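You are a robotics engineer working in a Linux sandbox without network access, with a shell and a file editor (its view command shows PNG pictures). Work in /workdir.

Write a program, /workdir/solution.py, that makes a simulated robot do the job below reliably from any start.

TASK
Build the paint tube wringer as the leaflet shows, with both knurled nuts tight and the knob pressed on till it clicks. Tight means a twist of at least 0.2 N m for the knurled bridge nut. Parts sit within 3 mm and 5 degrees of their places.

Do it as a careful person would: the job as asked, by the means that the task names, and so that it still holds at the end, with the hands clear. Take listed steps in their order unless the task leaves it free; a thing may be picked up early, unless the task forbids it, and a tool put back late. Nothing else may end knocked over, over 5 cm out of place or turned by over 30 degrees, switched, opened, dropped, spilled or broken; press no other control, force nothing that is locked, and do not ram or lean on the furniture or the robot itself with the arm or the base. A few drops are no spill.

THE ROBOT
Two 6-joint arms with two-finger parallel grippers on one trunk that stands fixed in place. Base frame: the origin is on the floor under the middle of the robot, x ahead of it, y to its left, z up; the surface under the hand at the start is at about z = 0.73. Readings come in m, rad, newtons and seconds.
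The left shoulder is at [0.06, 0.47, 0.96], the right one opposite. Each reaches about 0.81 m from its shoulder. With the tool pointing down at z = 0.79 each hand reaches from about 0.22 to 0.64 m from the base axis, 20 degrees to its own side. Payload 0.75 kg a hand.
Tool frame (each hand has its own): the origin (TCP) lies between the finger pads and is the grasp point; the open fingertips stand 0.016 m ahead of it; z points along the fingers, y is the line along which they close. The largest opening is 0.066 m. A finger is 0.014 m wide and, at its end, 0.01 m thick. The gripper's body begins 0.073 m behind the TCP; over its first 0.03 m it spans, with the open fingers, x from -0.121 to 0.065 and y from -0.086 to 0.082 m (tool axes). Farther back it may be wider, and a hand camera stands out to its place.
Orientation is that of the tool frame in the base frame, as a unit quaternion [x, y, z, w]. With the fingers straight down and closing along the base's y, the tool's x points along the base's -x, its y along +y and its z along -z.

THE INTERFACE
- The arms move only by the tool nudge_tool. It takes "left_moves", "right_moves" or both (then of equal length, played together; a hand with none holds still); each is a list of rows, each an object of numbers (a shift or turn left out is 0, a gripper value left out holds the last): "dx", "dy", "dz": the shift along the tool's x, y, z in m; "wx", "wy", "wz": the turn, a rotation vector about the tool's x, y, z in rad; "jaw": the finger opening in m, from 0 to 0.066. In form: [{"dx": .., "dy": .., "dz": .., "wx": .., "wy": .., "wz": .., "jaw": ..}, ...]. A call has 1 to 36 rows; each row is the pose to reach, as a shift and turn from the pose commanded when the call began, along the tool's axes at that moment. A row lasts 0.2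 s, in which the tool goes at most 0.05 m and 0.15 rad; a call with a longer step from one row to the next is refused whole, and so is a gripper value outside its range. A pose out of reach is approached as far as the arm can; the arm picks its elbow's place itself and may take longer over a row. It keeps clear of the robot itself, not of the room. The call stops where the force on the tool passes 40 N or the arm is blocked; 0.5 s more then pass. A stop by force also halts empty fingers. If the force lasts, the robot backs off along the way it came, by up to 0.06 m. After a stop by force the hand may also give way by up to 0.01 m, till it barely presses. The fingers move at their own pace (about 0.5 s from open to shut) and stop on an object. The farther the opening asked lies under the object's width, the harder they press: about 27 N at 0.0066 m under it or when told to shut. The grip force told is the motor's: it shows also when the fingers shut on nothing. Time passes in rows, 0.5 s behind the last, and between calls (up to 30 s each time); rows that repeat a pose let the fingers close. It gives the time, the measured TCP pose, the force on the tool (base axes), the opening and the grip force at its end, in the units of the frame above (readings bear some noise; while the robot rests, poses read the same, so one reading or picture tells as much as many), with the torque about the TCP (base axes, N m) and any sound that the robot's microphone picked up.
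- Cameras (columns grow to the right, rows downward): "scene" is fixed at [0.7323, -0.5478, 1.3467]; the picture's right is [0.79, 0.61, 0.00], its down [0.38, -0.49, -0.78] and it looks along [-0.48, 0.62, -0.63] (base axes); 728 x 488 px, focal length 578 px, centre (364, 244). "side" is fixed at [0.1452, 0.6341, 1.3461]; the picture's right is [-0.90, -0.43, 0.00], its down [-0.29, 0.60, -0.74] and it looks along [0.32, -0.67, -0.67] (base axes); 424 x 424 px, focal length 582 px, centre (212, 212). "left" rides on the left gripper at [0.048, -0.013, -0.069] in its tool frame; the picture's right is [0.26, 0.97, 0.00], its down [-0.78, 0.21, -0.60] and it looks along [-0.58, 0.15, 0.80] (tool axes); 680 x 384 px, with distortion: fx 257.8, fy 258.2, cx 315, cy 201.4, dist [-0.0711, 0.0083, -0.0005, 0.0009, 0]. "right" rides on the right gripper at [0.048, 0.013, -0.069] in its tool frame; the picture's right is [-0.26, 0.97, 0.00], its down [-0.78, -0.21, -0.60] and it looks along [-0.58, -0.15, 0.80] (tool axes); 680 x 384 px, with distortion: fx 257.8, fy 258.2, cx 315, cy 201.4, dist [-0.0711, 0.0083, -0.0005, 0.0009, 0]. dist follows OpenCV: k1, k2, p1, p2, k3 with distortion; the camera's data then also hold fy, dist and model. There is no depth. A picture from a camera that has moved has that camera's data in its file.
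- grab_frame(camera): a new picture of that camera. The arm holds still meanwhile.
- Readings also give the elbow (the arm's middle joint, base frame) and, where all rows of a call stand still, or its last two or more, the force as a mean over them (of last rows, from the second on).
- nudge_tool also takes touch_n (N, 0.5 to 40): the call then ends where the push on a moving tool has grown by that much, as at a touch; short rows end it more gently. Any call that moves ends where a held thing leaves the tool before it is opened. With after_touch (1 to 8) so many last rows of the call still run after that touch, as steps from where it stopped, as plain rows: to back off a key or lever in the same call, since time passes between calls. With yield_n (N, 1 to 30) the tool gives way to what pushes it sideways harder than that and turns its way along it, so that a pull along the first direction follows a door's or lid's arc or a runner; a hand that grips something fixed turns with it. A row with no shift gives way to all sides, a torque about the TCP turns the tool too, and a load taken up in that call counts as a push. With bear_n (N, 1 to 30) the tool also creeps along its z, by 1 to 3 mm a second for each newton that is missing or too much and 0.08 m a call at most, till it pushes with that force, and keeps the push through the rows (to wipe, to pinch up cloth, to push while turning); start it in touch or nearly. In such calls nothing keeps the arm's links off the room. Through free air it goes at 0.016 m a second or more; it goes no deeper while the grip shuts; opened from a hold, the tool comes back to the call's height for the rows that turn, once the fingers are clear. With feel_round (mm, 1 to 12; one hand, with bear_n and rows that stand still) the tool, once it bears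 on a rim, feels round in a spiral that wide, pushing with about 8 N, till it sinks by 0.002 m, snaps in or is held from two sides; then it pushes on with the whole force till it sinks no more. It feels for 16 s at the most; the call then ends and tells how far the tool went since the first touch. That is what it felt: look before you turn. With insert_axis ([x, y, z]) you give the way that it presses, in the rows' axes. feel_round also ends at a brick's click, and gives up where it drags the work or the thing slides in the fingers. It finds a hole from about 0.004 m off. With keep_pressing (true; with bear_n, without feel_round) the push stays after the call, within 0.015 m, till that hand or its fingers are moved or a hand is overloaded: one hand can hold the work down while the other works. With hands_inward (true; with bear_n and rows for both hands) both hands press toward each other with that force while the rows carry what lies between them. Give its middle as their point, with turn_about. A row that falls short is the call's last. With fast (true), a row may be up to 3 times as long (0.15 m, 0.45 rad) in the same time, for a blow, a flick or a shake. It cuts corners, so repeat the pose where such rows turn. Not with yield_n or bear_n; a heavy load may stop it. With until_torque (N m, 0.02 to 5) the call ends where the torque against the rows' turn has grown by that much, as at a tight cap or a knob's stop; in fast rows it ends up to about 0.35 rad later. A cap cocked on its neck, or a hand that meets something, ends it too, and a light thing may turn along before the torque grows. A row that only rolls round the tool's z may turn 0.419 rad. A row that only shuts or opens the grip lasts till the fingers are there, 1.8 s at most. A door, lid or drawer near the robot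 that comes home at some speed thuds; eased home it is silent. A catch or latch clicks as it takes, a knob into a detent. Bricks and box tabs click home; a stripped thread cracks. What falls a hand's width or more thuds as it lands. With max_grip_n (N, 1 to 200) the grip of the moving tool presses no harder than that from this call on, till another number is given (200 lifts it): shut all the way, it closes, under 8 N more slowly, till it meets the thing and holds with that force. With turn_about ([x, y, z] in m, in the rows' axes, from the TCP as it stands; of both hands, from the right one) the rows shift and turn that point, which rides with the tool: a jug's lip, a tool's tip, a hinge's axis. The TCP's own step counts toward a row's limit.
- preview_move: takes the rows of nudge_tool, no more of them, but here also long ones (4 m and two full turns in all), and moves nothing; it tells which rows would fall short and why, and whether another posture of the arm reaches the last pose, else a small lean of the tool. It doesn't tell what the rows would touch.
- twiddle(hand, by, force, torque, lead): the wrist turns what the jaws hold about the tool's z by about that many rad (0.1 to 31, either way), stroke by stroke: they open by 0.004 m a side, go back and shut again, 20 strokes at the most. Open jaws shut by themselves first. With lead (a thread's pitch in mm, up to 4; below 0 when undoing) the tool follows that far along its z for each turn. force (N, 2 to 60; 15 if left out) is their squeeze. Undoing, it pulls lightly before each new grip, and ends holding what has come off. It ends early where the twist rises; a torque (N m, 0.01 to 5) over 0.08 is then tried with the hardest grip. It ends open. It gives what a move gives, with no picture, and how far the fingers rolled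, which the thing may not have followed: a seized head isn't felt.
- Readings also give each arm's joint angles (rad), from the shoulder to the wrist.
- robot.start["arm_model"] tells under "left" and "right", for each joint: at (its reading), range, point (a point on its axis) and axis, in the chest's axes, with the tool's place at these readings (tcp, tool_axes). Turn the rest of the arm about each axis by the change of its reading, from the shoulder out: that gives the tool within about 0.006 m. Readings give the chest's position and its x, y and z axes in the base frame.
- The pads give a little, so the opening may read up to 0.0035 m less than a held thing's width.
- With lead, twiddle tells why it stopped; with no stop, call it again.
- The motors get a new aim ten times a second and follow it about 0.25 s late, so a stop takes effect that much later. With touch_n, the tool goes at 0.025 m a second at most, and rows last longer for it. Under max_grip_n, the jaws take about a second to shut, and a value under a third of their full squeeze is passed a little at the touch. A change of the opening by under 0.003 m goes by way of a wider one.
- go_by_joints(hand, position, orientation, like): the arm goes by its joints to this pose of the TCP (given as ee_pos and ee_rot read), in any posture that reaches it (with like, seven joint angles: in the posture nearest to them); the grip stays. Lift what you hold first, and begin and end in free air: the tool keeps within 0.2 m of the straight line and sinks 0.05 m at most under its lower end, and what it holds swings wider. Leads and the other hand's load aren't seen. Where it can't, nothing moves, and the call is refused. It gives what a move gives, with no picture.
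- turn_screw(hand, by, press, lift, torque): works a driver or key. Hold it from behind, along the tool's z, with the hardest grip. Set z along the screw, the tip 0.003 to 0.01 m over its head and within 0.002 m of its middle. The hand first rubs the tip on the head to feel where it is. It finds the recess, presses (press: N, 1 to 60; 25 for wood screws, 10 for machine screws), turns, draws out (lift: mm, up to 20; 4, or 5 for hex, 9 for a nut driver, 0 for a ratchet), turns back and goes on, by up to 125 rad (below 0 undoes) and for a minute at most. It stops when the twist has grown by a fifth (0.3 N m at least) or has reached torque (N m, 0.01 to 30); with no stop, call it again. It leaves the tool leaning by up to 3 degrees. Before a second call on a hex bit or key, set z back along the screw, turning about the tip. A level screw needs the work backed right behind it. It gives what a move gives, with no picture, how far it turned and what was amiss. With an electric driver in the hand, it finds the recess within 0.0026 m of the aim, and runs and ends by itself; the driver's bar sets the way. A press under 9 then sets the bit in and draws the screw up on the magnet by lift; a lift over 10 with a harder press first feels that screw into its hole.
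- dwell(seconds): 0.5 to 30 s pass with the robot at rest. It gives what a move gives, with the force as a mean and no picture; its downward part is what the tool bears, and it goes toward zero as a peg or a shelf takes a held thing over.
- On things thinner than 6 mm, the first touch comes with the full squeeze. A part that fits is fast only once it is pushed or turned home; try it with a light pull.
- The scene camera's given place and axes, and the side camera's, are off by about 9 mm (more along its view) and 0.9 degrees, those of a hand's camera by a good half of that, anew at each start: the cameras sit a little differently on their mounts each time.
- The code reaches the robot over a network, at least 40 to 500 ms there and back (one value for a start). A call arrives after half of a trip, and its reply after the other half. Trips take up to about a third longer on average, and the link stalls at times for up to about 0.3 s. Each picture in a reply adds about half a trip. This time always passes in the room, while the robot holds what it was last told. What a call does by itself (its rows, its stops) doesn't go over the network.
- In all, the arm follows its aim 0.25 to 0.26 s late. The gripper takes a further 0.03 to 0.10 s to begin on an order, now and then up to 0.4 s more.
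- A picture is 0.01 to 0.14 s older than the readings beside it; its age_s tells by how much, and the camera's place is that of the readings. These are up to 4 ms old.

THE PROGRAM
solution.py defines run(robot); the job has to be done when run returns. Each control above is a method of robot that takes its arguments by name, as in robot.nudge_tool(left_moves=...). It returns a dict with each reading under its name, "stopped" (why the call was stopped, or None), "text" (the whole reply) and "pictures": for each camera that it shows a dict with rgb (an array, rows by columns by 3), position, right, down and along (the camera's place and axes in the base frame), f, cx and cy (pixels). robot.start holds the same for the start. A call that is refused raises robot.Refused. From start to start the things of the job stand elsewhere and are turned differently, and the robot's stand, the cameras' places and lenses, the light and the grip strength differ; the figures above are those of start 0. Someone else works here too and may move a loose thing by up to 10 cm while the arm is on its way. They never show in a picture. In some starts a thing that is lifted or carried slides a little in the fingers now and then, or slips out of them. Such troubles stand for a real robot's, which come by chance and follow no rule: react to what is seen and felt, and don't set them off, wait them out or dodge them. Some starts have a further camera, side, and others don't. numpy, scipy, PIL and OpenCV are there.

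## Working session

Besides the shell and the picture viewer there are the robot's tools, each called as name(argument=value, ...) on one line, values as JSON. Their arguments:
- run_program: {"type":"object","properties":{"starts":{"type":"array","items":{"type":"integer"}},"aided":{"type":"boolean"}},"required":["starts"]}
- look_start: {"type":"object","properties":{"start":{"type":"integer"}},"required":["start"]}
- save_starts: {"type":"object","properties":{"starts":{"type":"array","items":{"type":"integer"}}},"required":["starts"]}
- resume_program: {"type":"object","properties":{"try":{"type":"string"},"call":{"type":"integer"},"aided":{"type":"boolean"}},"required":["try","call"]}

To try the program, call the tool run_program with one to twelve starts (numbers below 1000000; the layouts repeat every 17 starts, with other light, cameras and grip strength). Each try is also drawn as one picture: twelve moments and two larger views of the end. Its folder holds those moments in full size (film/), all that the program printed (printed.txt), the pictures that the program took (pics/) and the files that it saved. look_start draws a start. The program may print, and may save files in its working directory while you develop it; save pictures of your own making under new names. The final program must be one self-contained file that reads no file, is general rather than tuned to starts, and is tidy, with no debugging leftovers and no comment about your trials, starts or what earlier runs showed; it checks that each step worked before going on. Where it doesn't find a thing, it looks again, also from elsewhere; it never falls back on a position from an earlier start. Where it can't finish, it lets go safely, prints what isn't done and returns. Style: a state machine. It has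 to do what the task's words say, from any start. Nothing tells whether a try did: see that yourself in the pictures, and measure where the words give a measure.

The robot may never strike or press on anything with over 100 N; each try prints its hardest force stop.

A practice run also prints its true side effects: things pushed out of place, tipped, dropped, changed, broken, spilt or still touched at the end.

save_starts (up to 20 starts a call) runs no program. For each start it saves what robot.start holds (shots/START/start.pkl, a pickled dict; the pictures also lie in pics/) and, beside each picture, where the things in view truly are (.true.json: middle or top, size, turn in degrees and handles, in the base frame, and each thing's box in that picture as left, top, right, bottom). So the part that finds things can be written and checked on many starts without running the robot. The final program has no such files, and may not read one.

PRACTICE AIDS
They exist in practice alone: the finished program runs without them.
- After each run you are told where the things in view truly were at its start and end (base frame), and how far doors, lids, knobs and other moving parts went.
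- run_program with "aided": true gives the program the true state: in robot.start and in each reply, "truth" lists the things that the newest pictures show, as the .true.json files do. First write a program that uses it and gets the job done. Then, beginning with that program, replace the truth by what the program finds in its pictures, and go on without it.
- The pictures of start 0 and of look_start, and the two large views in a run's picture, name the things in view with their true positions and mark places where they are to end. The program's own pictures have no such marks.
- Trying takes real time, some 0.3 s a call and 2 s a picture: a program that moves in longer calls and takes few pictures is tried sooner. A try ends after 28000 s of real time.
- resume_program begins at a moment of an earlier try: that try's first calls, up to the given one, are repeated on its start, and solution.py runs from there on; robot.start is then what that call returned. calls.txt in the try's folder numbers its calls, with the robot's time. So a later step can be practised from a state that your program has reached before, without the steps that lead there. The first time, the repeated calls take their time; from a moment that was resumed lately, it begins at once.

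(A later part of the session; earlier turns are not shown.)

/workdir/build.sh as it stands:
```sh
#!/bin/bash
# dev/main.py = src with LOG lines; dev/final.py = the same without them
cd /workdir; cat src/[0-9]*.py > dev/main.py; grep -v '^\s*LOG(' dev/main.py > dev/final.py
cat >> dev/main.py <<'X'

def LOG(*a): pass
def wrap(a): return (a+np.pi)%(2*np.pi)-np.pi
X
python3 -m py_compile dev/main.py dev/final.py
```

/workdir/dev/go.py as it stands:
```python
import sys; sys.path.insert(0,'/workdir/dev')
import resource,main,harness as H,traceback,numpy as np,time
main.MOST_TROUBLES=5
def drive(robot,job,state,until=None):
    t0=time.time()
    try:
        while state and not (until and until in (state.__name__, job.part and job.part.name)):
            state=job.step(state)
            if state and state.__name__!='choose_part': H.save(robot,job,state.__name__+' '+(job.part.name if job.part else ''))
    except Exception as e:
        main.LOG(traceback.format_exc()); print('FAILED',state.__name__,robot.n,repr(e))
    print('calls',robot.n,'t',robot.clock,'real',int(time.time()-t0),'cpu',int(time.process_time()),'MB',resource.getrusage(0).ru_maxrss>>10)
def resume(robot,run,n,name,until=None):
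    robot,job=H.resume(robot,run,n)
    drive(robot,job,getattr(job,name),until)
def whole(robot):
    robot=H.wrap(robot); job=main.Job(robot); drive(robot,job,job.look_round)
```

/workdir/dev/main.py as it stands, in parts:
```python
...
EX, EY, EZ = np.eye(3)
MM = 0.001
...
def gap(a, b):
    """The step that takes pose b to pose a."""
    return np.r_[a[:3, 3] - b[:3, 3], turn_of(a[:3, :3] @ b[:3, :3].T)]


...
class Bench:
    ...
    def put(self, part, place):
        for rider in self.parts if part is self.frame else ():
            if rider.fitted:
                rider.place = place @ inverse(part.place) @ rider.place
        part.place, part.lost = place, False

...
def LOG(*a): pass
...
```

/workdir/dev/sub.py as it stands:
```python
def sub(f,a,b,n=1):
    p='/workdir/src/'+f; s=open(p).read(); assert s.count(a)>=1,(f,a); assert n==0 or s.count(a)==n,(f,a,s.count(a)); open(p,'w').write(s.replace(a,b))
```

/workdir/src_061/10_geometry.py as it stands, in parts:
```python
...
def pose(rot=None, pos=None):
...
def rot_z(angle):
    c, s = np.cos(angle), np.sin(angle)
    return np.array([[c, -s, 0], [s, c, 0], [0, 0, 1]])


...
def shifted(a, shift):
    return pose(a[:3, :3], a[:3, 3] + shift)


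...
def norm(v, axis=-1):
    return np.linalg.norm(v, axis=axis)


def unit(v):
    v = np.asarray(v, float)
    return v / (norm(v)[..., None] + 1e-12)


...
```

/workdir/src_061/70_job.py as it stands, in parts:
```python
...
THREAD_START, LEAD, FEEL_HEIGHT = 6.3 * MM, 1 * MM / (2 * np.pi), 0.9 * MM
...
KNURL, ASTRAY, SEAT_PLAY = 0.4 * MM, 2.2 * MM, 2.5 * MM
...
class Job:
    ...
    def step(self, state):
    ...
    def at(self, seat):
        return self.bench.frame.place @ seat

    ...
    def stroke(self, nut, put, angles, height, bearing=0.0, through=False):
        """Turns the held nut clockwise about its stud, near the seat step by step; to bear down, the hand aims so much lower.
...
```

```bash
cd /workdir; cat src/70_job.py
```

```text
# ---------------------------------------------------------------------------------------------- the job

THREAD_START, LEAD, FEEL_HEIGHT = 6.3 * MM, 1 * MM / (2 * np.pi), 0.9 * MM
BITE, BEARING, PERCHED = 0.5 * MM, 7 * MM, 1.4 * MM
APPROACH, CAUGHT, SKIDDED, SNAP_TRAVEL = 8 * MM, 3.5 * MM, 3.5 * MM, 2.5 * MM
WIGGLES = np.array([2, 3, 4, 4]) * MM
SEATED = np.array([0.8 * MM, 1.5 * MM, 0.6 * MM, 0.01, 0.01, 0.01])
ON_STUD = np.array([0.3 * MM, 0.3 * MM, 3 * MM, 0.005, 0.005, 1e-4])
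NUDGES = np.array([[0, 0], [0, 0], [0.8, 0], [-0.8, 0], [0, 0.8], [0, -0.8]]) * MM
TIGHT, ROLL_FRICTION = 0.2, 0.06
KNURL, ASTRAY, SEAT_PLAY = 0.4 * MM, 2.2 * MM, 2.5 * MM
REGRIP_PLAY = np.array([0.9, 1.2, 1.6]) * MM
FIRM_STROKE = np.arange(11) * 0.06
LONGEST_SWING, MOST_TURNS, MOST_FIRM_STROKES = 14, 14, 24
MOST_TROUBLES = 12


def kit():
    """The parts in the leaflet's order."""
    def seat(rot, *place):
        return pose(rot, np.array(place) * MM)

    nut_level = CHEEK_TOP + BRIDGE_THICK
    return [Part("steel roller", STEEL_KIND, seat(ALONG_SHAFT, SLOT_X, 0, 38), EZ, 47 * MM, 0.38),
            Part("brass roller", BRASS_KIND, seat(ALONG_SHAFT, SLOT_X, 0, 59.5), EZ, 26 * MM, 0.38),
            Part("bridge", BRIDGE_KIND, seat(None, STUD_X - 10, 0, CHEEK_TOP), EZ, (STUD_TOP - CHEEK_TOP) * MM, 0.38),
            Part("left nut", NUT_KIND, seat(None, STUD_X, STUD_Y, nut_level), EZ, (STUD_TOP - nut_level) * MM, 0.46),
            Part("right nut", NUT_KIND, seat(None, STUD_X, -STUD_Y, nut_level), EZ, (STUD_TOP - nut_level) * MM, 0.46),
            Part("knob", KNOB_KIND, seat(ALONG_SHAFT, SLOT_X, -53.5, 38), -EY, 14.5 * MM, 0.2)]


class Job:
    """The assembly as a state machine: each state is a method that gives the next state."""

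    def __init__(self, robot):
        self.robot, self.parts = robot, kit()
        self.bench = self.part = self.turner = None
        self.calibrated = False
        self.troubles = 0

    def step(self, state):
        try:
            return state()
        except (Trouble, self.robot.Refused, np.linalg.LinAlgError) as trouble:
            print("Trouble:", trouble)
            LOG("TROUBLE", trouble)
            self.troubles += 1
            return self.recover if self.bench and self.troubles < MOST_TROUBLES else self.give_up

    # ------------------------------------------------------------------ states

    def look_round(self):
        bench = self.bench = self.bench or Bench(self.robot, self.parts)
        for arm in bench.arms:
            arm.reset_command()
        views = bench.calibrate(bench.right) + bench.calibrate(bench.left)
        self.calibrated = True
        bench.find_lost(views)
        return self.choose_part

    def choose_part(self):
        self.part = next((part for part in self.parts if not part.done), None)
        if self.part is None:
            return self.finish
        return {NUT_KIND: self.start_nut, KNOB_KIND: self.press_on}.get(self.part.kind, self.lower_in)

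    def lower_in(self):
        bench, part = self.bench, self.part
        if not self.sits(part):
            puts = choices(bench.arms, part.kind, part.kind.fine_grips, self.at(part.seat), bench.terrain(part), EZ)
            self.thread(part, self.take(part, puts), 0.0)
            self.leave(part)
        bench.build_in(part)
        return self.choose_part

    def start_nut(self):
        bench, nut = self.bench, self.part
        loose = [part for part in self.parts if part.kind is NUT_KIND and not part.fitted]
        for part, place in zip(loose, sorted((part.place for part in loose), key=self.nut_order)):
            part.place = place
        puts = turning_choices(bench.arms, self.at(nut.seat), bench.terrain(nut))
        if puts and self.is_on_stud(nut, nut.entry):
            self.turner = min(puts.values(), key=lambda put: put.total)
            self.reach_for(nut, self.turner)
        else:
            self.turner = bench.fetch(nut, puts)
            self.thread(nut, nut.seat @ pose(rot_z(self.turner.arc[0])), THREAD_START)
            self.turner.arm.relax()
            nut.place = self.at(raised(nut.seat, THREAD_START))
        return self.catch_thread

    def catch_thread(self):
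        """Strokes that bear down, till the thread has bitten; a short one if the hand leans otherwise than planned.
        The fingers do not open before the nut is seen to be well on its stud."""
        nut, put = self.part, self.turner
        height = min(self.bench.misfit(nut)[0], THREAD_START)
        if height < THREAD_START - BITE:
            return self.run_nut_down
        if nut.arm is None:
            self.count_as_held(nut, put)
        arc = put.arc if angle_between(put.arm.tool[:3, 2], put.tool[:3, 2]) < 0.05 else put.arc[:SHORTEST_ARC]
        turned, _, _ = self.stroke(nut, put, arc[0] - arc, height, bearing=BEARING)
        self.check_both(nut)
        LOG("caught", *np.array(self.bench.misfit(nut)) * [1e3, 1e3, 57.3])
        if not self.is_on_stud(nut, THREAD_START + PERCHED):
            raise Trouble(f"the {nut.name} does not take its thread")
        height -= LEAD * turned
        nut.arm, nut.place = None, self.at(raised(nut.seat, height))
        self.grip_again(nut, put, height, put.arc[0])
        return self.catch_thread

    def run_nut_down(self):
        """Long strokes, till the fingers slip round the seated nut. Least is the lowest that it may be by now."""
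        nut, put = self.part, self.turner
        nut.fitted = True
        height = least = self.bench.misfit(nut)[0]
        angles, unseen, spent = put.arc[0] - put.arc, 0.0, 0.0
        LOG("arc", len(put.arc), np.degrees(np.arccos(-put.grip.tool[2, 2])))
        while spent < MOST_TURNS * 2 * np.pi:
            turned, slipped, _ = self.stroke(nut, put, angles, least)
            height, least, unseen, spent = height - LEAD * turned, least - LEAD * turned, unseen + turned, spent + max(turned, 1.0)
            if unseen > 6 or slipped or turned < angles[-1] or least < FEEL_HEIGHT:
                height, unseen = self.nut_height(nut, max(height, 0.0), put.arm), 0.0
                least = min(least, height)
            if slipped and height < SEAT_PLAY:
                if least < FEEL_HEIGHT:
                    return self.tighten_nut
                least = FEEL_HEIGHT
            self.grip_again(nut, put, height, put.arc[0])
        raise Trouble(f"the {nut.name} does not run down its stud")

    def tighten_nut(self):
        """Short, slow strokes with the hardest grip; longer ones would squeeze the fingers off the nut."""
        nut, put, twists = self.part, self.turner, []
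        for _ in range(MOST_FIRM_STROKES):
            self.grip_again(nut, put, 0.0, put.arc.mean() + FIRM_STROKE.mean())
            _, slipped, twist = self.stroke(nut, put, FIRM_STROKE, 0.0, through=True)
            twists += [twist] * slipped
            if self.nut_height(nut, 0.0, put.arm) < SEAT_PLAY and is_tight(twists):
                self.count_as_held(nut, put)
                self.leave(nut)
                self.bench.build_in(nut)
                print(f"The {nut.name} is tight, at a twist of {max(twists):.2f} N m.")
                return self.choose_part
        raise Trouble(f"the {nut.name} does not get tight")

    def press_on(self):
        bench, knob = self.bench, self.part
        if not (self.clicked() and self.sits(knob)):
            way_in = bench.frame.place[:3, :3] @ knob.way_in
            goal = shifted(self.at(knob.seat), way_in * 3 * MM)
            seat = self.take(knob, choices(bench.arms, KNOB_KIND, KNOB_KIND.fine_grips, goal, bench.terrain(knob), way_in))
            bench.travel(knob.arm, knob.arm.pulled_in(self.tool_for(knob, seat, knob.way_in * 0.04 + EZ * 0.08)))
            self.check_both(knob)
            bench.sounds.clear()
            aim = self.thread(knob, seat, SNAP_TRAVEL)
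            while not self.clicked():
                aim -= 1.5 * MM
                if aim < -16 * MM:
                    raise Trouble("the knob did not click")
                self.push(knob, seat, knob.way_in * aim)
                LOG("press", aim * 1e3, self.offset(knob, seat) * 1e3)
            self.leave(knob)
            if not self.clicked():
                raise Trouble("the knob came loose again")
        bench.build_in(knob)
        return self.choose_part

    def recover(self):
        """Frees the hands, and finds the frame and every loose part anew."""
        bench = self.bench
        if not self.calibrated:
            return self.look_round
        for arm in bench.arms:
            if arm not in bench.parked:
                bench.withdraw(arm)
            load = bench.load_of(arm)
            if load is not None:
                if bench.frame.lost:
                    bench.relocate(bench.frame, arm)
                bench.lay_down(load, {})
        for part in bench.things:
            part.fitted, part.lost = part.done, not part.done
        bench.find_lost()
        return self.choose_part

    def give_up(self):
        for arm in self.bench.arms if self.bench else ():
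            with suppress(Trouble, self.robot.Refused):
                self.bench.withdraw(arm)
                if self.bench.load_of(arm):
                    self.bench.lay_down(self.bench.load_of(arm), {})
                self.bench.park(arm)
        print("Not done:", ", ".join(part.name for part in self.parts if not part.done) or "clearing the hands")

    def finish(self):
        for arm in self.bench.arms:
            self.bench.park(arm)
        print("The wringer is built.")

    # ------------------------------------------------------------------ putting parts in

    def at(self, seat):
        return self.bench.frame.place @ seat

    def sits(self, part):
        along, aside, tilt = self.bench.misfit(part)
        return abs(along) < 2.8 * MM and aside < 2.8 * MM and tilt < 0.07

    def clicked(self):
        """Whether the knob's catch was last heard to take rather than to let go."""
        heard = [sound for sound in self.bench.sounds if any(word in sound for word in ("snap", "click", "pop"))]
        return bool(heard) and "pop" not in heard[-1]

    def take(self, part, puts):
        """Fetches the part, and gives its seat turned as suits the hand."""
        frame = self.bench.frame.place
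        put = self.bench.fetch(part, puts)
        return pose((inverse(frame) @ put.tool @ inverse(put.grip.tool))[:3, :3], part.seat[:3, 3])

    def tool_for(self, part, seat, offset):
        return self.at(shifted(seat, offset)) @ inverse(part.held)

    def offset(self, part, seat):
        """Where the held part is from its seat, in the frame's axes."""
        return (inverse(self.bench.frame.place) @ part.arm.tool @ part.held)[:3, 3] - seat[:3, 3]

    def check_both(self, part):
        view = part.arm.look()
        self.bench.measure_load(part, view)
        self.bench.measure_frame(view, part.arm)
        if part.match < part.least_match:
            part.least_match *= 0.85
            raise Trouble(f"it is not clear how the {part.name} sits in the fingers")

    def push(self, part, seat, offset):
        part.arm.move(self.tool_for(part, seat, offset), speed=0.004, free=False)

    def slide(self, part, seat, end, nudge, aim):
        """Feeds the part toward its seat in steps, keeping it lined up, till it is at the end, stays behind or skids off.
        Gives the aim reached."""
        arm, way_in, entry = part.arm, part.way_in, part.entry
        axis, guides = self.bench.frame.place[:3, :3] @ way_in, carry(part.held, part.kind.guides)
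        slack, stuck_at, wiggles = 0.0, np.inf, []
        while True:
            offset = self.offset(part, seat)
            distance = offset @ way_in
            LOG("slide", aim * 1e3, offset * 1e3)
            if distance > entry + MM:
                slack = np.clip(distance - aim, 0, CAUGHT)
            elif norm(sideways(offset, way_in)) > SKIDDED:
                return aim
            behind = distance - aim - slack
            if distance < stuck_at - 1.5 * MM:
                stuck_at, wiggles = distance, list(WIGGLES)
            if distance < end + 0.3 * MM or behind > CAUGHT and (distance < end + 1.5 * MM or not wiggles):
                return aim
            if behind > CAUGHT:
                LOG("  wiggle")
                arm.wiggle(wiggles.pop(0))
                aim -= MM
            else:
                close = -MM < distance - entry < 4.5 * MM
                if behind < CAUGHT / 2:
                    arm.settle(self.tool_for(part, seat, way_in * distance + nudge), guides, axis, (0.6 if close else 1.1) * MM, tries=1 + 2 * close)
                aim -= 2 * MM if abs(distance - entry) < 6 * MM or behind > CAUGHT / 2 else 3.5 * MM
            self.push(part, seat, way_in * aim + nudge)

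    def thread(self, part, seat, end):
        """Lines the held part up before its entry and slides it in till it is this far from its seat.
        Tries anew where it catches; a nut that holds on when drawn back has taken its thread. Gives the aim reached."""
        arm, way_in, entry = part.arm, part.way_in, part.entry
        self.bench.travel(arm, arm.pulled_in(self.tool_for(part, seat, way_in * (entry + 0.024))))
        for nudge in NUDGES @ np.array([EX, np.cross(way_in, EX)]):
            arm.move(self.tool_for(part, seat, way_in * (entry + APPROACH + 0.005)), speed=0.006)
            self.check_both(part)
            arm.move(self.tool_for(part, seat, way_in * (entry + APPROACH) + nudge), speed=0.004)
            along = entry + APPROACH
            for _ in range(2):
                aim = self.slide(part, seat, end, nudge, along)
                self.check_both(part)
                along, aside, tilt = self.bench.misfit(part)
                LOG("threaded", self.offset(part, seat) * 1e3, np.degrees(tilt))
                if along - end < min(2.5 * MM, (entry - end) / 2) and aside < SKIDDED and tilt < 0.13:
                    return aim
                if along > entry - 5 * MM or aside > 2.5 * MM or tilt > 0.13:
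                    break
            if not self.bench.draw_out(part):
                if part.kind is NUT_KIND:
                    return aim
                break
        raise Trouble(f"the {part.name} does not go into its place")

    def leave(self, part):
        """Lets go, and sees that the part sits in its place."""
        bench, arm = self.bench, part.arm
        bench.let_go(part)
        part.place, part.fitted = self.at(part.seat), True
        view = arm.look()
        bench.measure_frame(view, arm)
        part.place, score = fit(part.kind.shape, part.place, [view], SEATED, bench.solids(part), (5, 3))
        LOG("seated", part.name, gap(part.place, self.at(part.seat)), score)
        if score < 0.35 or not self.sits(part):
            raise Trouble(f"the {part.name} does not sit in its place")
        part.place = self.at(part.seat)

    # ------------------------------------------------------------------ nuts

    def nut_order(self, place):
        """A nut that is on the stud already comes first, else the one farther left."""
        return norm((place - self.at(self.part.seat))[:3, 3]) > 15 * MM, -place[1, 3]

    def is_on_stud(self, nut, highest):
        along, aside, tilt = self.bench.misfit(nut)
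        return -5 * MM < along < highest and aside < SKIDDED and tilt < 0.25

    def stroke(self, nut, put, angles, height, bearing=0.0, through=False):
        """Turns the held nut clockwise about its stud, near the seat step by step; to bear down, the hand aims so much lower.
        Fingers that slip ride up on the knurl, which ends the stroke unless it is to go through.
        Gives the angle done, whether they slipped, and the most twist felt."""
        arm, axis = put.arm, self.at(nut.seat)
        closing = unit(sideways(arm.tool[:3, 1], EZ))
        axis = shifted(axis, closing * (closing @ (arm.tool - axis)[:3, 3]))
        start = inverse(axis) @ arm.tool
        tools = [axis @ pose(rot_z(-angle), -EZ * (bearing + min(LEAD * angle, max(height, 0)))) @ start for angle in angles]
        done, narrowest, slipped, twist, astray = 0, arm.opening, False, 0.0, False
        while done < len(angles) - 1 and not astray and (through or not slipped):
            goal = np.clip((height - LEAD * angles > FEEL_HEIGHT).sum() - 1, done + 1, done + LONGEST_SWING)
            arm.swing_round(tools, done, goal, wait=2)
            done, narrowest, twist = goal, min(narrowest, arm.opening), max(twist, arm.torque[2])
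            astray = norm(gap(arm.tool, tools[done])[:2]) > ASTRAY
            slipped = bool(slipped or arm.opening > narrowest + KNURL or arm.torque[2] > TIGHT + ROLL_FRICTION)
            LOG("stroke", angles[done], (height - LEAD * angles[done]) * 1e3, gap(arm.tool, tools[done]), arm.opening * 1e3, arm.torque[2], slipped)
        return angles[done], slipped, twist

    @staticmethod
    def count_as_held(nut, put):
        nut.arm, nut.width = put.arm, put.grip.width
        nut.held = NUT_KIND.between_jaws(inverse(put.arm.tool) @ nut.place)

    def nut_height(self, nut, guess, arm):
        view = arm.look()
        nut.place = self.at(raised(nut.seat, guess))
        self.bench.measure_frame(view, arm)
        if not self.bench.measure(nut, view, ON_STUD):
            raise Trouble(f"the {nut.name} is not on its stud")
        return self.bench.misfit(nut)[0]

    def reach_for(self, nut, put):
        """Brings the open hand down round a nut that is on its stud."""
        bench, arm, height = self.bench, put.arm, self.bench.misfit(nut)[0]
        bench.park(bench.other(arm))
        arm.set_jaws(put.grip.opening)
        bench.travel(arm, backed(raised(put.tool, height), HOVER))
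        height = self.nut_height(nut, height, arm)
        arm.move(backed(self.at(raised(nut.seat, height) @ pose(rot_z(put.arc[0]))) @ put.grip.tool, 0.004), speed=0.008)
        self.grip_again(nut, put, height, put.arc[0])

    def grip_again(self, nut, put, height, angle):
        """Opens, swings to this angle of the arc and takes hold of the nut anew."""
        arm, arc = put.arm, put.arc
        arm.relax()
        arm.set_jaws(put.grip.opening)
        level = raised(self.at(nut.seat), max(1.5 * MM, height - MM))
        here = arc[0] - (arc[0] + 0.3 - yaw_of(inverse(level) @ arm.tool @ inverse(put.grip.tool))) % (2 * np.pi) + 0.3
        tools = [level @ pose(rot_z(a)) @ put.grip.tool for a in np.linspace(here, angle, int(abs(angle - here) / ARC_STEP) + 2)]
        arm.swing_round(tools, 0, len(tools) - 1)
        middle = carry(inverse(put.grip.tool), [NUT_KIND.centre])
        if not any(arm.settle(tools[-1], middle, EZ, within, 2 * within, 3) for within in REGRIP_PLAY):
            raise Trouble(f"the hand cannot get round the {nut.name}")
        arm.set_jaws(0)
        if abs(arm.opening - put.grip.width) > 3 * MM:
            raise Trouble(f"the {nut.name} is not on its stud")
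        arm.relax()


def is_tight(twists):
    """From the most twist felt in each stroke that slipped. It is read at rest, when some of it has eased, so a clear one
    counts soon and a bare one only after more strokes."""
    return any(len(twists) >= count and max(twists) > level for count, level in ((2, TIGHT + 2 * ROLL_FRICTION), (4, TIGHT + ROLL_FRICTION), (7, TIGHT)))


def run(robot):
    job = Job(robot)
    state = job.look_round
    while state:
        state = job.step(state)
```

```bash
cd /workdir; cat src/10_geometry.py; cat dev/rs.sh; grep -n "def swing_round" -A28 src/30_arm.py; grep -n "def measure_frame" -A22 src/60_bench.py
```

```text
"""Builds the paint tube wringer: rollers, bridge, two nuts, knob.

All places are kept in the work mat's frame: the origin is the middle of the mat's top face, x points away
from the robot, y to its left, z up. The mat's printed grid tells where a hand camera truly is; from that
each arm is calibrated, and the parts are measured by fitting their shapes to the edges in the pictures.
"""
from contextlib import suppress
from functools import cached_property, partial
from itertools import chain, product

import cv2
import numpy as np
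from scipy.optimize import least_squares
from scipy.spatial import ConvexHull
from scipy.spatial.transform import Rotation

# ---------------------------------------------------------------------------------------------- geometry

EX, EY, EZ = np.eye(3)
MM = 0.001
DOWN = np.diag([-1.0, 1.0, -1.0])


class Trouble(Exception):
    """A step did not work."""


def pose(rot=None, pos=None):
    out = np.eye(4)
    if rot is not None:
        out[:3, :3] = rot
    if pos is not None:
        out[:3, 3] = pos
    return out


def turn(vector):
    return cv2.Rodrigues(np.asarray(vector, float))[0]


def turn_of(rot):
    return Rotation.from_matrix(rot).as_rotvec()


def rot_y(angle):
    c, s = np.cos(angle), np.sin(angle)
    return np.array([[c, 0, s], [0, 1, 0], [-s, 0, c]])


def rot_z(angle):
    c, s = np.cos(angle), np.sin(angle)
    return np.array([[c, -s, 0], [s, c, 0], [0, 0, 1]])


def inverse(a):
    return pose(a[:3, :3].T, -a[:3, :3].T @ a[:3, 3])


def carry(a, points):
    return np.asarray(points, float) @ a[:3, :3].T + a[:3, 3]


def shifted(a, shift):
    return pose(a[:3, :3], a[:3, 3] + shift)


def stepped(a, step):
    """The pose shifted by step[:3] and turned about its own origin by step[3:], both in the outer axes."""
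    return pose(turn(step[3:]) @ a[:3, :3], a[:3, 3] + step[:3])


def gap(a, b):
    """The step that takes pose b to pose a."""
    return np.r_[a[:3, 3] - b[:3, 3], turn_of(a[:3, :3] @ b[:3, :3].T)]


def norm(v, axis=-1):
    return np.linalg.norm(v, axis=axis)


def unit(v):
    v = np.asarray(v, float)
    return v / (norm(v)[..., None] + 1e-12)


def sideways(vectors, axis):
    return vectors - (vectors @ axis)[..., None] * axis


def angle_between(a, b):
    return np.arccos(np.clip(unit(a) @ unit(b), -1, 1))


def swing(a, b):
    """The least rotation that takes direction a to direction b."""
    return turn(unit(np.cross(a, b)) * angle_between(a, b))


def nearest_rotation(matrix):
    u, _, vt = np.linalg.svd(matrix)
    return u @ vt


def yaw_of(a):
    return np.arctan2(a[1, 0], a[0, 0])


#!/bin/bash
# rs.sh RUN N STATE [UNTIL] -> solution.py resumes there;  no args -> whole run
if [ $# = 0 ]; then c="go.whole(robot)"; else c="go.resume(robot,'$1',$2,'$3','$4')"; fi
printf "import sys; sys.path.insert(0,'/workdir/dev')\nimport go\ndef run(robot):\n    $c\n" > /workdir/solution.py
230:    def swing_round(self, tools, first, last, wait=1):
231-        """Carries the tool through some of these closely spaced poses; joints that hardly take part rest in the middle of their play."""
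232-        route = np.array([self.joints(tool) for tool in tools])
233-        still = np.ptp(route, axis=0) < 0.005
234-        route[:, still], self.ways[still] = route[:, still].mean(0), 0
235-        self.follow(route[first:last + 1], wait)
236-
237-    def bend(self, points, misses, axis):
238-        """Shifts points that ride with the tool across an axis by the wrist alone, whose joints stick least."""
239-        now = carry(self.model.tool(self.q), points)
240-        slopes = np.array([(carry(self.model.tool(self.q + 1e-4 * e), points) - now) / 1e-4 for e in np.eye(6)[3:]])
241-        slopes = sideways(slopes, axis).reshape(3, -1)
242-        step = np.r_[0, 0, 0, np.linalg.solve(slopes @ slopes.T + 1e-4 * np.eye(3), slopes @ misses.ravel())]
243-        trim = np.clip(self.trim + step, -MOST_TRIM, MOST_TRIM)
244-        command = forward(self.shoulder, backward(self.shoulder, self.command) + trim - self.trim)
245-        self.trim = trim
246-        self._send([command] * 2)
247-
248-    def wiggle(self, radius):
249-        """Circles the fingers twice by the wrist, to free a part that rests on an edge."""
250-        middle, commands = backward(self.shoulder, self.command), []
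251-        for angle, share in zip(np.arange(20) * np.pi / 4, np.interp(np.arange(20), (-1, 4, 14, 18), (0, 1, 1, 0))):
252-            roll, bend = share * radius / HAND * np.array([np.sin(angle) / np.sin(self.q[4]), np.cos(angle)])
253-            commands.append(forward(self.shoulder, middle + [0, 0, 0, roll, bend, -roll * np.cos(self.q[4])]))
254-        self._send(commands)
255-
256-    def settle(self, goal, points, axis, within, along=np.inf, tries=6):
257-        """Corrects the pose till points that ride with the tool are where the goal puts them, across and along an axis."""
258-        for left in range(tries, -1, -1):
220:    def measure_frame(self, view, arm):
221-        """Corrects where the frame stands; where no grid was seen, also the height and lean of the camera."""
222-        frame, shape, load = self.frame.place, self.frame.kind.shape, self.load_of(arm)
223-        others = self.solids(self.frame) + ([(load.kind.shape, view.tool @ load.held)] if load else [])
224-        spread = np.diag(FLAT ** 2) + spread_about(view.place, CAMERA_DOUBT / (6 if view.located else 1), frame[:3, 3])
225-        fits = [fit(shape, frame, [view], spread, others, spans) for spans in ((5, 3), (14, 9, 5, 3))]
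226-        if best_of(fits)[1] < FRAME_SURE:
227-            fits += [fit(shape, stepped(frame, jog), [view], spread, others, (9, 5, 3)) for jog in JOGS]
228-        place, score = most_telling(shape, fits, [view], others)
229-        LOG("frame", gap(place, frame), score)
230-        if score < FRAME_SEEN:
231-            self.frame.lost = True
232-            raise Trouble("the frame is not where it was")
233-        self.put(self.frame, pose(rot_z(yaw_of(place)), carry(place, FRAME_TOP) * [1, 1, 0]))
234-        fix = self.frame.place @ inverse(place)
235-        arm.touch_up, view.place, view.tool = fix @ arm.touch_up, fix @ view.place, fix @ view.tool
236-
237-    @staticmethod
238-    def holds(part):
239-        return part.width - 4.5 * MM < part.arm.opening < part.width + 3.5 * MM
240-
241-    def measure_load(self, part, view):
242-        """Corrects how the part sits between the fingers. It is taken to have slid only where that matches clearly better."""
```

```bash
cd /workdir; ls runs/061 | head -20; ls runs | tail -5; d=$(ls -d runs/061*/ | head -30); echo $d
```

```text
061_start227
061_start228
061_start230
061_start231
061_start232
runs/061_start216/ runs/061_start217/ runs/061_start218/ runs/061_start219/ runs/061_start220/ runs/061_start222/ runs/061_start223/ runs/061_start227/ runs/061_start228/ runs/061_start230/ runs/061_start231/ runs/061_start232/ls: cannot access 'runs/061': No such file or directory
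```

```bash
cd /workdir/dev; export PYTHONPATH=.:$PYTHONPATH; python3 - <<'X'
from sub import sub
sub('70_job.py', '''        angles, unseen, spent = put.arc[0] - put.arc, 0.0, 0.0
''', '''        angles, unseen, spent = put.arc[0] - put.arc, 0.0, 0.0
        home = self.at(nut.seat)
''')
sub('70_job.py', '''            turned, slipped, _ = self.stroke(nut, put, angles, least)
''', '''            creep = gap(self.at(nut.seat), home)[:3]
            LOG("creep", creep * 1e3, np.degrees(gap(self.at(nut.seat), home)[5]))
            draw = -unit(creep) * np.clip((norm(creep) - CREEP) / 2, 0, MOST_DRAW)
            turned, slipped, _ = self.stroke(nut, put, angles, least, draw)
''')
sub('70_job.py', '''        """Long strokes, till the fingers slip round the seated nut. Least is the lowest that it may be by now."""
''', '''        """Long strokes, till the fingers slip round the seated nut. Least is the lowest that it may be by now.
        If the frame creeps away on the mat, the strokes draw it back."""
''')
sub('70_job.py', '''    def stroke(self, nut, put, angles, height, bearing=0.0, through=False):
        """Turns the held nut clockwise about its stud, near the seat step by step; to bear down, the hand aims so much lower.
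''', '''    def stroke(self, nut, put, angles, height, draw=0.0, bearing=0.0, through=False):
        """Turns the held nut clockwise about its stud, near the seat step by step. On the way the hand draws the stud aside
        by the given shift; to bear down, it aims so much lower.
''')
sub('70_job.py', '''        tools = [axis @ pose(rot_z(-angle), -EZ * (bearing + min(LEAD * angle, max(height, 0)))) @ start for angle in angles]
''', '''        tools = [shifted(axis, draw * angle / angles[-1]) @ pose(rot_z(-angle), -EZ * (bearing + min(LEAD * angle, max(height, 0)))) @ start
                 for angle in angles]
''')
sub('70_job.py', '''KNURL, ASTRAY, SEAT_PLAY = 0.4 * MM, 2.2 * MM, 2.5 * MM
''', '''KNURL, ASTRAY, SEAT_PLAY = 0.4 * MM, 2.2 * MM, 2.5 * MM
CREEP, MOST_DRAW = 2 * MM, 1.5 * MM
''')
X
cd /workdir; ./build.sh; dev/rs.sh; cat solution.py; grep -c "" runs/061_start230/log.txt; grep -E "^\S* *(frame|arc|caught)|arc " runs/061_start230/log.txt | tail -40 | cut -c1-140
```

```text
import sys; sys.path.insert(0,'/workdir/dev')
import go
def run(robot):
    go.whole(robot)
705
315 frame [0.0 0.1 -0.2|0.0 -0.0 0.0] 0.574
333 frame [0.0 0.0 -0.3|0.0 -0.0 -0.0] 0.571
351 frame [0.0 0.1 -0.3|0.0 -0.0 0.0] 0.572
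365 frame [0.2 0.1 -0.3|0.0 -0.0 -0.2] 0.567
401 frame [-0.3 0.0 0.0|0.0 -0.0 0.3] 0.582
418 frame [-0.0 0.0 -0.0|0.1 0.0 -0.2] 0.628
434 frame [-0.1 0.0 -0.0|0.1 0.0 -0.0] 0.624
450 frame [-0.0 0.1 -0.0|0.1 0.0 -0.0] 0.627
469 frame [-0.0 0.1 -0.0|0.1 0.0 0.0] 0.627
487 frame [-0.0 0.1 -0.0|0.1 0.0 -0.0] 0.625
491 frame [0.2 -0.1 -0.1|0.0 0.0 0.0] 0.666
504 frame [-0.7 0.3 -0.0|0.0 0.0 0.2] 0.612
517 frame [-0.1 0.1 -0.0|0.0 0.1 -0.1] 0.599
521 frame [1.0 1.2 -0.1|0.0 -0.0 -0.3] 0.725
521 caught 5.17 1.53 0.29
530 frame [-0.0 -0.1 -0.1|0.0 -0.0 -0.1] 0.73
530 caught 4.26 2.24 0.4
537 arc 22 30
547 frame [-3.3 -2.6 0.1|-0.0 0.0 -1.9] 0.669
557 frame [-1.5 -0.8 0.1|-0.0 0.1 -1.3] 0.676
566 frame [-1.4 -0.8 0.1|-0.0 0.1 -1.3] 0.673
576 frame [-1.9 -0.7 0.1|-0.0 0.1 -1.6] 0.683
594 frame [-1.7 -0.9 0.1|-0.0 0.1 -1.5] 0.672
602 frame [-1.4 -0.6 0.0|-0.0 0.1 -1.4] 0.68
621 frame [-2.4 -1.0 0.1|-0.0 0.1 -2.0] 0.67
629 frame [-1.8 -0.6 0.0|-0.0 0.1 -1.6] 0.668
639 frame [-1.2 -0.3 -0.1|0.0 0.0 -1.0] 0.629
672 frame [0.6 1.1 -0.1|-0.0 -0.0 -1.4] 0.738
691 frame [-1.6 -1.2 -0.1|-0.0 0.0 -0.2] 0.488
719 frame [0.3 0.8 -0.2|0.0 -0.0 -0.8] 0.75
736 frame [-0.9 -1.1 -0.0|-0.0 0.0 0.4] 0.551
756 frame [-0.3 -0.1 -0.0|0.0 0.1 0.1] 0.622
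773 frame [-0.1 -0.1 -0.0|0.0 0.1 -0.1] 0.631
793 frame [-0.0 0.1 -0.0|0.0 0.0 0.1] 0.634
812 frame [-0.0 -0.1 -0.0|0.0 0.0 -0.1] 0.634
816 frame [0.1 0.1 0.0|-0.0 0.0 -0.1] 0.67
829 frame [0.6 1.5 -0.3|-0.0 0.1 -0.2] 0.683
832 frame [-0.6 -1.1 0.2|0.1 0.0 0.1] 0.61
846 frame [-0.0 0.1 0.3|0.1 0.0 -0.0] 0.592
851 frame [-0.0 -0.2 0.0|0.0 0.0 -0.2] 0.626
```

run_program(starts=[230,207,223,205], aided=true)

```text
start 230: the program ran to its end; ended at 1229 s after 667 calls; force stops 0; side effects: none; picture: runs/062_start230/film.png
truly, at the start (base frame, m): steel drive roller middle [0.43, 0.343, 0.753], turned 0.0 degrees; brass roller middle [0.53, 0.355, 0.753], turned 0.0 degrees; black bridge middle [0.575, -0.037, 0.745], turned -164.0 degrees; knurled bridge nut middle [0.643, 0.254, 0.745], turned 104.0 degrees; knurled bridge nut middle [0.455, -0.068, 0.745], turned 31.0 degrees; cream knob middle [0.371, -0.073, 0.749], turned -129.0 degrees; wringer frame middle [0.493, 0.18, 0.784], turned -90.0 degrees; wringer work mat middle [0.49, 0.18, 0.743], turned -90.0 degrees
truly, at the end (base frame, m): steel drive roller middle [0.509, 0.17, 0.776], turned 0.0 degrees; brass roller middle [0.509, 0.181, 0.797], turned 180.0 degrees; black bridge middle [0.516, 0.18, 0.812], turned -90.0 degrees; knurled bridge nut middle [0.526, 0.22, 0.828], turned -179.0 degrees; knurled bridge nut middle [0.526, 0.14, 0.828], turned 92.0 degrees; cream knob middle [0.509, 0.116, 0.776], turned 0.0 degrees; wringer frame middle [0.491, 0.18, 0.784], turned -90.0 degrees; wringer work mat middle [0.49, 0.18, 0.743], turned -90.0 degrees
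The left nut is tight, at a twist of 0.39 N m.
The right nut is tight, at a twist of 0.28 N m.
The wringer is built.
calls 667 t 1229.3 real 1588 cpu 122 MB 292

start 207: the program ran to its end; ended at 1668 s after 775 calls; force stops 0; side effects: none; picture: runs/062_start207/film.png
truly, at the start (base frame, m): steel drive roller middle [0.28, 0.193, 0.753], turned 0.0 degrees; brass roller middle [0.38, 0.205, 0.753], turned 0.0 degrees; black bridge middle [0.46, 0.037, 0.745], turned 67.0 degrees; knurled bridge nut middle [0.214, -0.218, 0.745], turned -92.0 degrees; knurled bridge nut middle [0.303, -0.12, 0.745], turned 69.0 degrees; cream knob middle [0.397, -0.085, 0.749], turned -129.0 degrees; wringer frame middle [0.343, 0.03, 0.784], turned -90.0 degrees; wringer work mat middle [0.34, 0.03, 0.743], turned -90.0 degrees; wringer leaflet middle [0.637, 0.118, 0.863], turned -89.0 degrees
truly, at the end (base frame, m): steel drive roller middle [0.36, 0.02, 0.776], turned 1.0 degrees; brass roller middle [0.359, 0.031, 0.797], turned 0.0 degrees; black bridge middle [0.367, 0.03, 0.812], turned -89.0 degrees; knurled bridge nut middle [0.377, -0.009, 0.828], turned 22.0 degrees; knurled bridge nut middle [0.377, 0.071, 0.828], turned -154.0 degrees; cream knob middle [0.36, -0.034, 0.776], turned 1.0 degrees
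Trouble: stopped in row 12 (left hand): the held thing left the tool; the commanded pose is now the measured one
The left nut is tight, at a twist of 0.27 N m.
Trouble: stopped in row 16 (right hand): the held thing left the tool; the commanded pose is now the measured one
The right nut is tight, at a twist of 0.35 N m.
The wringer is built.
calls 775 t 1667.9 real 2041 cpu 209 MB 310

start 223: the program ran to its end; ended at 1504 s after 790 calls; force stops 0; side effects: none; picture: runs/062_start223/film.png
truly, at the start (base frame, m): steel drive roller middle [0.43, 0.243, 0.753], turned 0.0 degrees; brass roller middle [0.53, 0.255, 0.753], turned 0.0 degrees; black bridge middle [0.395, -0.186, 0.738], turned -7.0 degrees; knurled bridge nut middle [0.596, 0.234, 0.745], turned -30.0 degrees; knurled bridge nut middle [0.346, -0.103, 0.745], turned 99.0 degrees; cream knob middle [0.637, -0.026, 0.749], turned 9.0 degrees; wringer frame middle [0.493, 0.08, 0.784], turned -90.0 degrees; wringer work mat middle [0.49, 0.08, 0.743], turned -90.0 degrees
truly, at the end (base frame, m): steel drive roller middle [0.511, 0.069, 0.776], turned -2.0 degrees; brass roller middle [0.511, 0.081, 0.797], turned -2.0 degrees; black bridge middle [0.518, 0.079, 0.812], turned -92.0 degrees; knurled bridge nut middle [0.529, 0.119, 0.828], turned 5.0 degrees; knurled bridge nut middle [0.526, 0.039, 0.828], turned 118.0 degrees; cream knob middle [0.509, 0.015, 0.776], turned 178.0 degrees
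The left nut is tight, at a twist of 0.38 N m.
The right nut is tight, at a twist of 0.28 N m.
The wringer is built.
calls 790 t 1503.8 real 1906 cpu 132 MB 296

start 205: the program ran to its end; ended at 1420 s after 783 calls; force stops 0; side effects: none; picture: runs/062_start205/film.png
truly, at the start (base frame, m): steel drive roller middle [0.38, 0.193, 0.753], turned 0.0 degrees; brass roller middle [0.48, 0.205, 0.753], turned 0.0 degrees; black bridge middle [0.439, -0.191, 0.745], turned 120.0 degrees; knurled bridge nut middle [0.325, -0.029, 0.745], turned 34.0 degrees; knurled bridge nut middle [0.561, -0.05, 0.745], turned -42.0 degrees; cream knob middle [0.543, 0.115, 0.749], turned 130.0 degrees; wringer frame middle [0.443, 0.03, 0.784], turned -90.0 degrees; wringer work mat middle [0.44, 0.03, 0.743], turned -90.0 degrees
truly, at the end (base frame, m): steel drive roller middle [0.461, 0.017, 0.776], turned -1.0 degrees; brass roller middle [0.461, 0.029, 0.797], turned -1.0 degrees; black bridge middle [0.468, 0.028, 0.812], turned -92.0 degrees; knurled bridge nut middle [0.479, 0.067, 0.828], turned 92.0 degrees; knurled bridge nut middle [0.477, -0.013, 0.828], turned -39.0 degrees; cream knob middle [0.46, -0.037, 0.776], turned -1.0 degrees
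The left nut is tight, at a twist of 0.44 N m.
The right nut is tight, at a twist of 0.37 N m.
The wringer is built.
calls 783 t 1420.1 real 1829 cpu 164 MB 306
```

```bash
cd /workdir; for s in 230 207 223 205; do echo == $s; grep -E " (creep|arc) " runs/062_start$s/log.txt | awk '{ $1=""; print }' | uniq | tr '\n' ';' | cut -c1-1100; echo; done; cp -r src src_062; ./build.sh; cp dev/final.py solution.py; grep -n "LOG\|open(\|pickle\|truth\|import " solution.py; python3 - <<'X'
import ast,re,collections
src=open('/workdir/solution.py').read()
t=ast.parse(src)
names=collections.Counter(re.findall(r'[A-Za-z_]\w*',src))
defs=[]
for n in ast.walk(t):
    if isinstance(n,(ast.FunctionDef,ast.ClassDef)): defs.append(n.name)
for n in t.body:
    if isinstance(n,ast.Assign):
        for x in ast.walk(n):
            if isinstance(x,ast.Name) and isinstance(x.ctx,ast.Store): defs.append(x.id)
print([d for d in defs if names[d]<2 and not d.startswith('__')])
print(max(len(l) for l in src.splitlines()), len(src.splitlines()))
X
```

```text
== 230
 arc 33 20; creep [0 0 0] 0; creep [-0.174 0.367 0] 0.175; creep [-0.107 0.493 0] 0.178; creep [-0.366 0.744 0] 0.383; creep [-0.439 0.844 0] 0.403; arc 22 30; creep [0 0 0] 0; creep [0.333 1.07 0] -0.345; creep [0.255 1.02 0] -0.352; creep [0.188 1.02 0] -0.48; creep [-0.528 0.517 0] -0.145;

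== 207
 arc 41 20; creep [0 0 0] 0; creep [-0.267 0.371 0] 0.223; creep [-0.665 0.827 0] 0.462; creep [-0.722 0.95 0] 0.513; creep [-1.29 1.64 0] 0.966; arc 42 0; creep [0 0 0] 0; creep [-0.353 -0.459 0] -0.259; creep [-0.432 -0.562 0] -0.277;

== 223
 arc 21 15; creep [0 0 0] 0; creep [0.737 0.226 0] -0.208; creep [1.1 0.247 0] -0.37; creep [1.82 0.422 0] -0.686; creep [2.3 0.183 0] -0.967; creep [2.13 0.462 0] -0.876; creep [2.09 0.584 0] -0.881; arc 15 35; creep [0 0 0] 0; creep [-0.00818 -0.176 0] -0.104; creep [-0.365 -0.57 0] -0.393; creep [-0.371 -0.555 0] -0.405; creep [-0.638 -0.782 0] -0.61; creep [-1.32 -1.33 0] -0.918;

== 205
 arc 24 5; creep [0 0 0] 0; creep [-0.108 0.394 0] 0.306; creep [-0.163 0.651 0] 0.522; creep [0.149 0.717 0] 0.435; creep [0.204 0.708 0] 0.42; creep [0.055 1.36 0] 0.837; creep [-0.0218 1.67 0] 1.06; arc 16 35; creep [0 0 0] 0; creep [-0.378 -1.48 0] -0.571; creep [-0.976 -3.71 0] -1.43; creep [-1.4 -3.63 0] -1.44; creep [-1.07 -4.23 0] -1.51; creep [-1.09 -4.21 0] -1.47; creep [-1.03 -4.14 0] -1.35; creep [-1.06 -4.26 0] -1.39;

7:from contextlib import suppress
8:from functools import cached_property, partial
9:from itertools import chain, product
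11:import cv2
12:import numpy as np
13:from scipy.optimize import least_squares
14:from scipy.spatial import ConvexHull
15:from scipy.spatial.transform import Rotation
[]
155 2103
```

```bash
cd /workdir; grep -n "#" solution.py | grep -v "# -----" | head -20; grep -n -i "start [0-9]\|trial\|earlier run\|debug\|todo" solution.py; grep -n "print(" solution.py; python3 -c "
import importlib.util
s=importlib.util.spec_from_file_location('s','/workdir/solution.py'); m=importlib.util.module_from_spec(s); s.loader.exec_module(m); print('ok', m.run)"; md5sum solution.py; cp solution.py dev/cand_063.py
```

```text
1764:            print("Trouble:", trouble)
1863:                print(f"The {nut.name} is tight, at a twist of {max(twists):.2f} N m.")
1913:        print("Not done:", ", ".join(part.name for part in self.parts if not part.done) or "clearing the hands")
1918:        print("The wringer is built.")
ok <function run at 0x7f449352c4a0>
a8b9906f8485dc56c00ebe3f5f6398ac  solution.py
```

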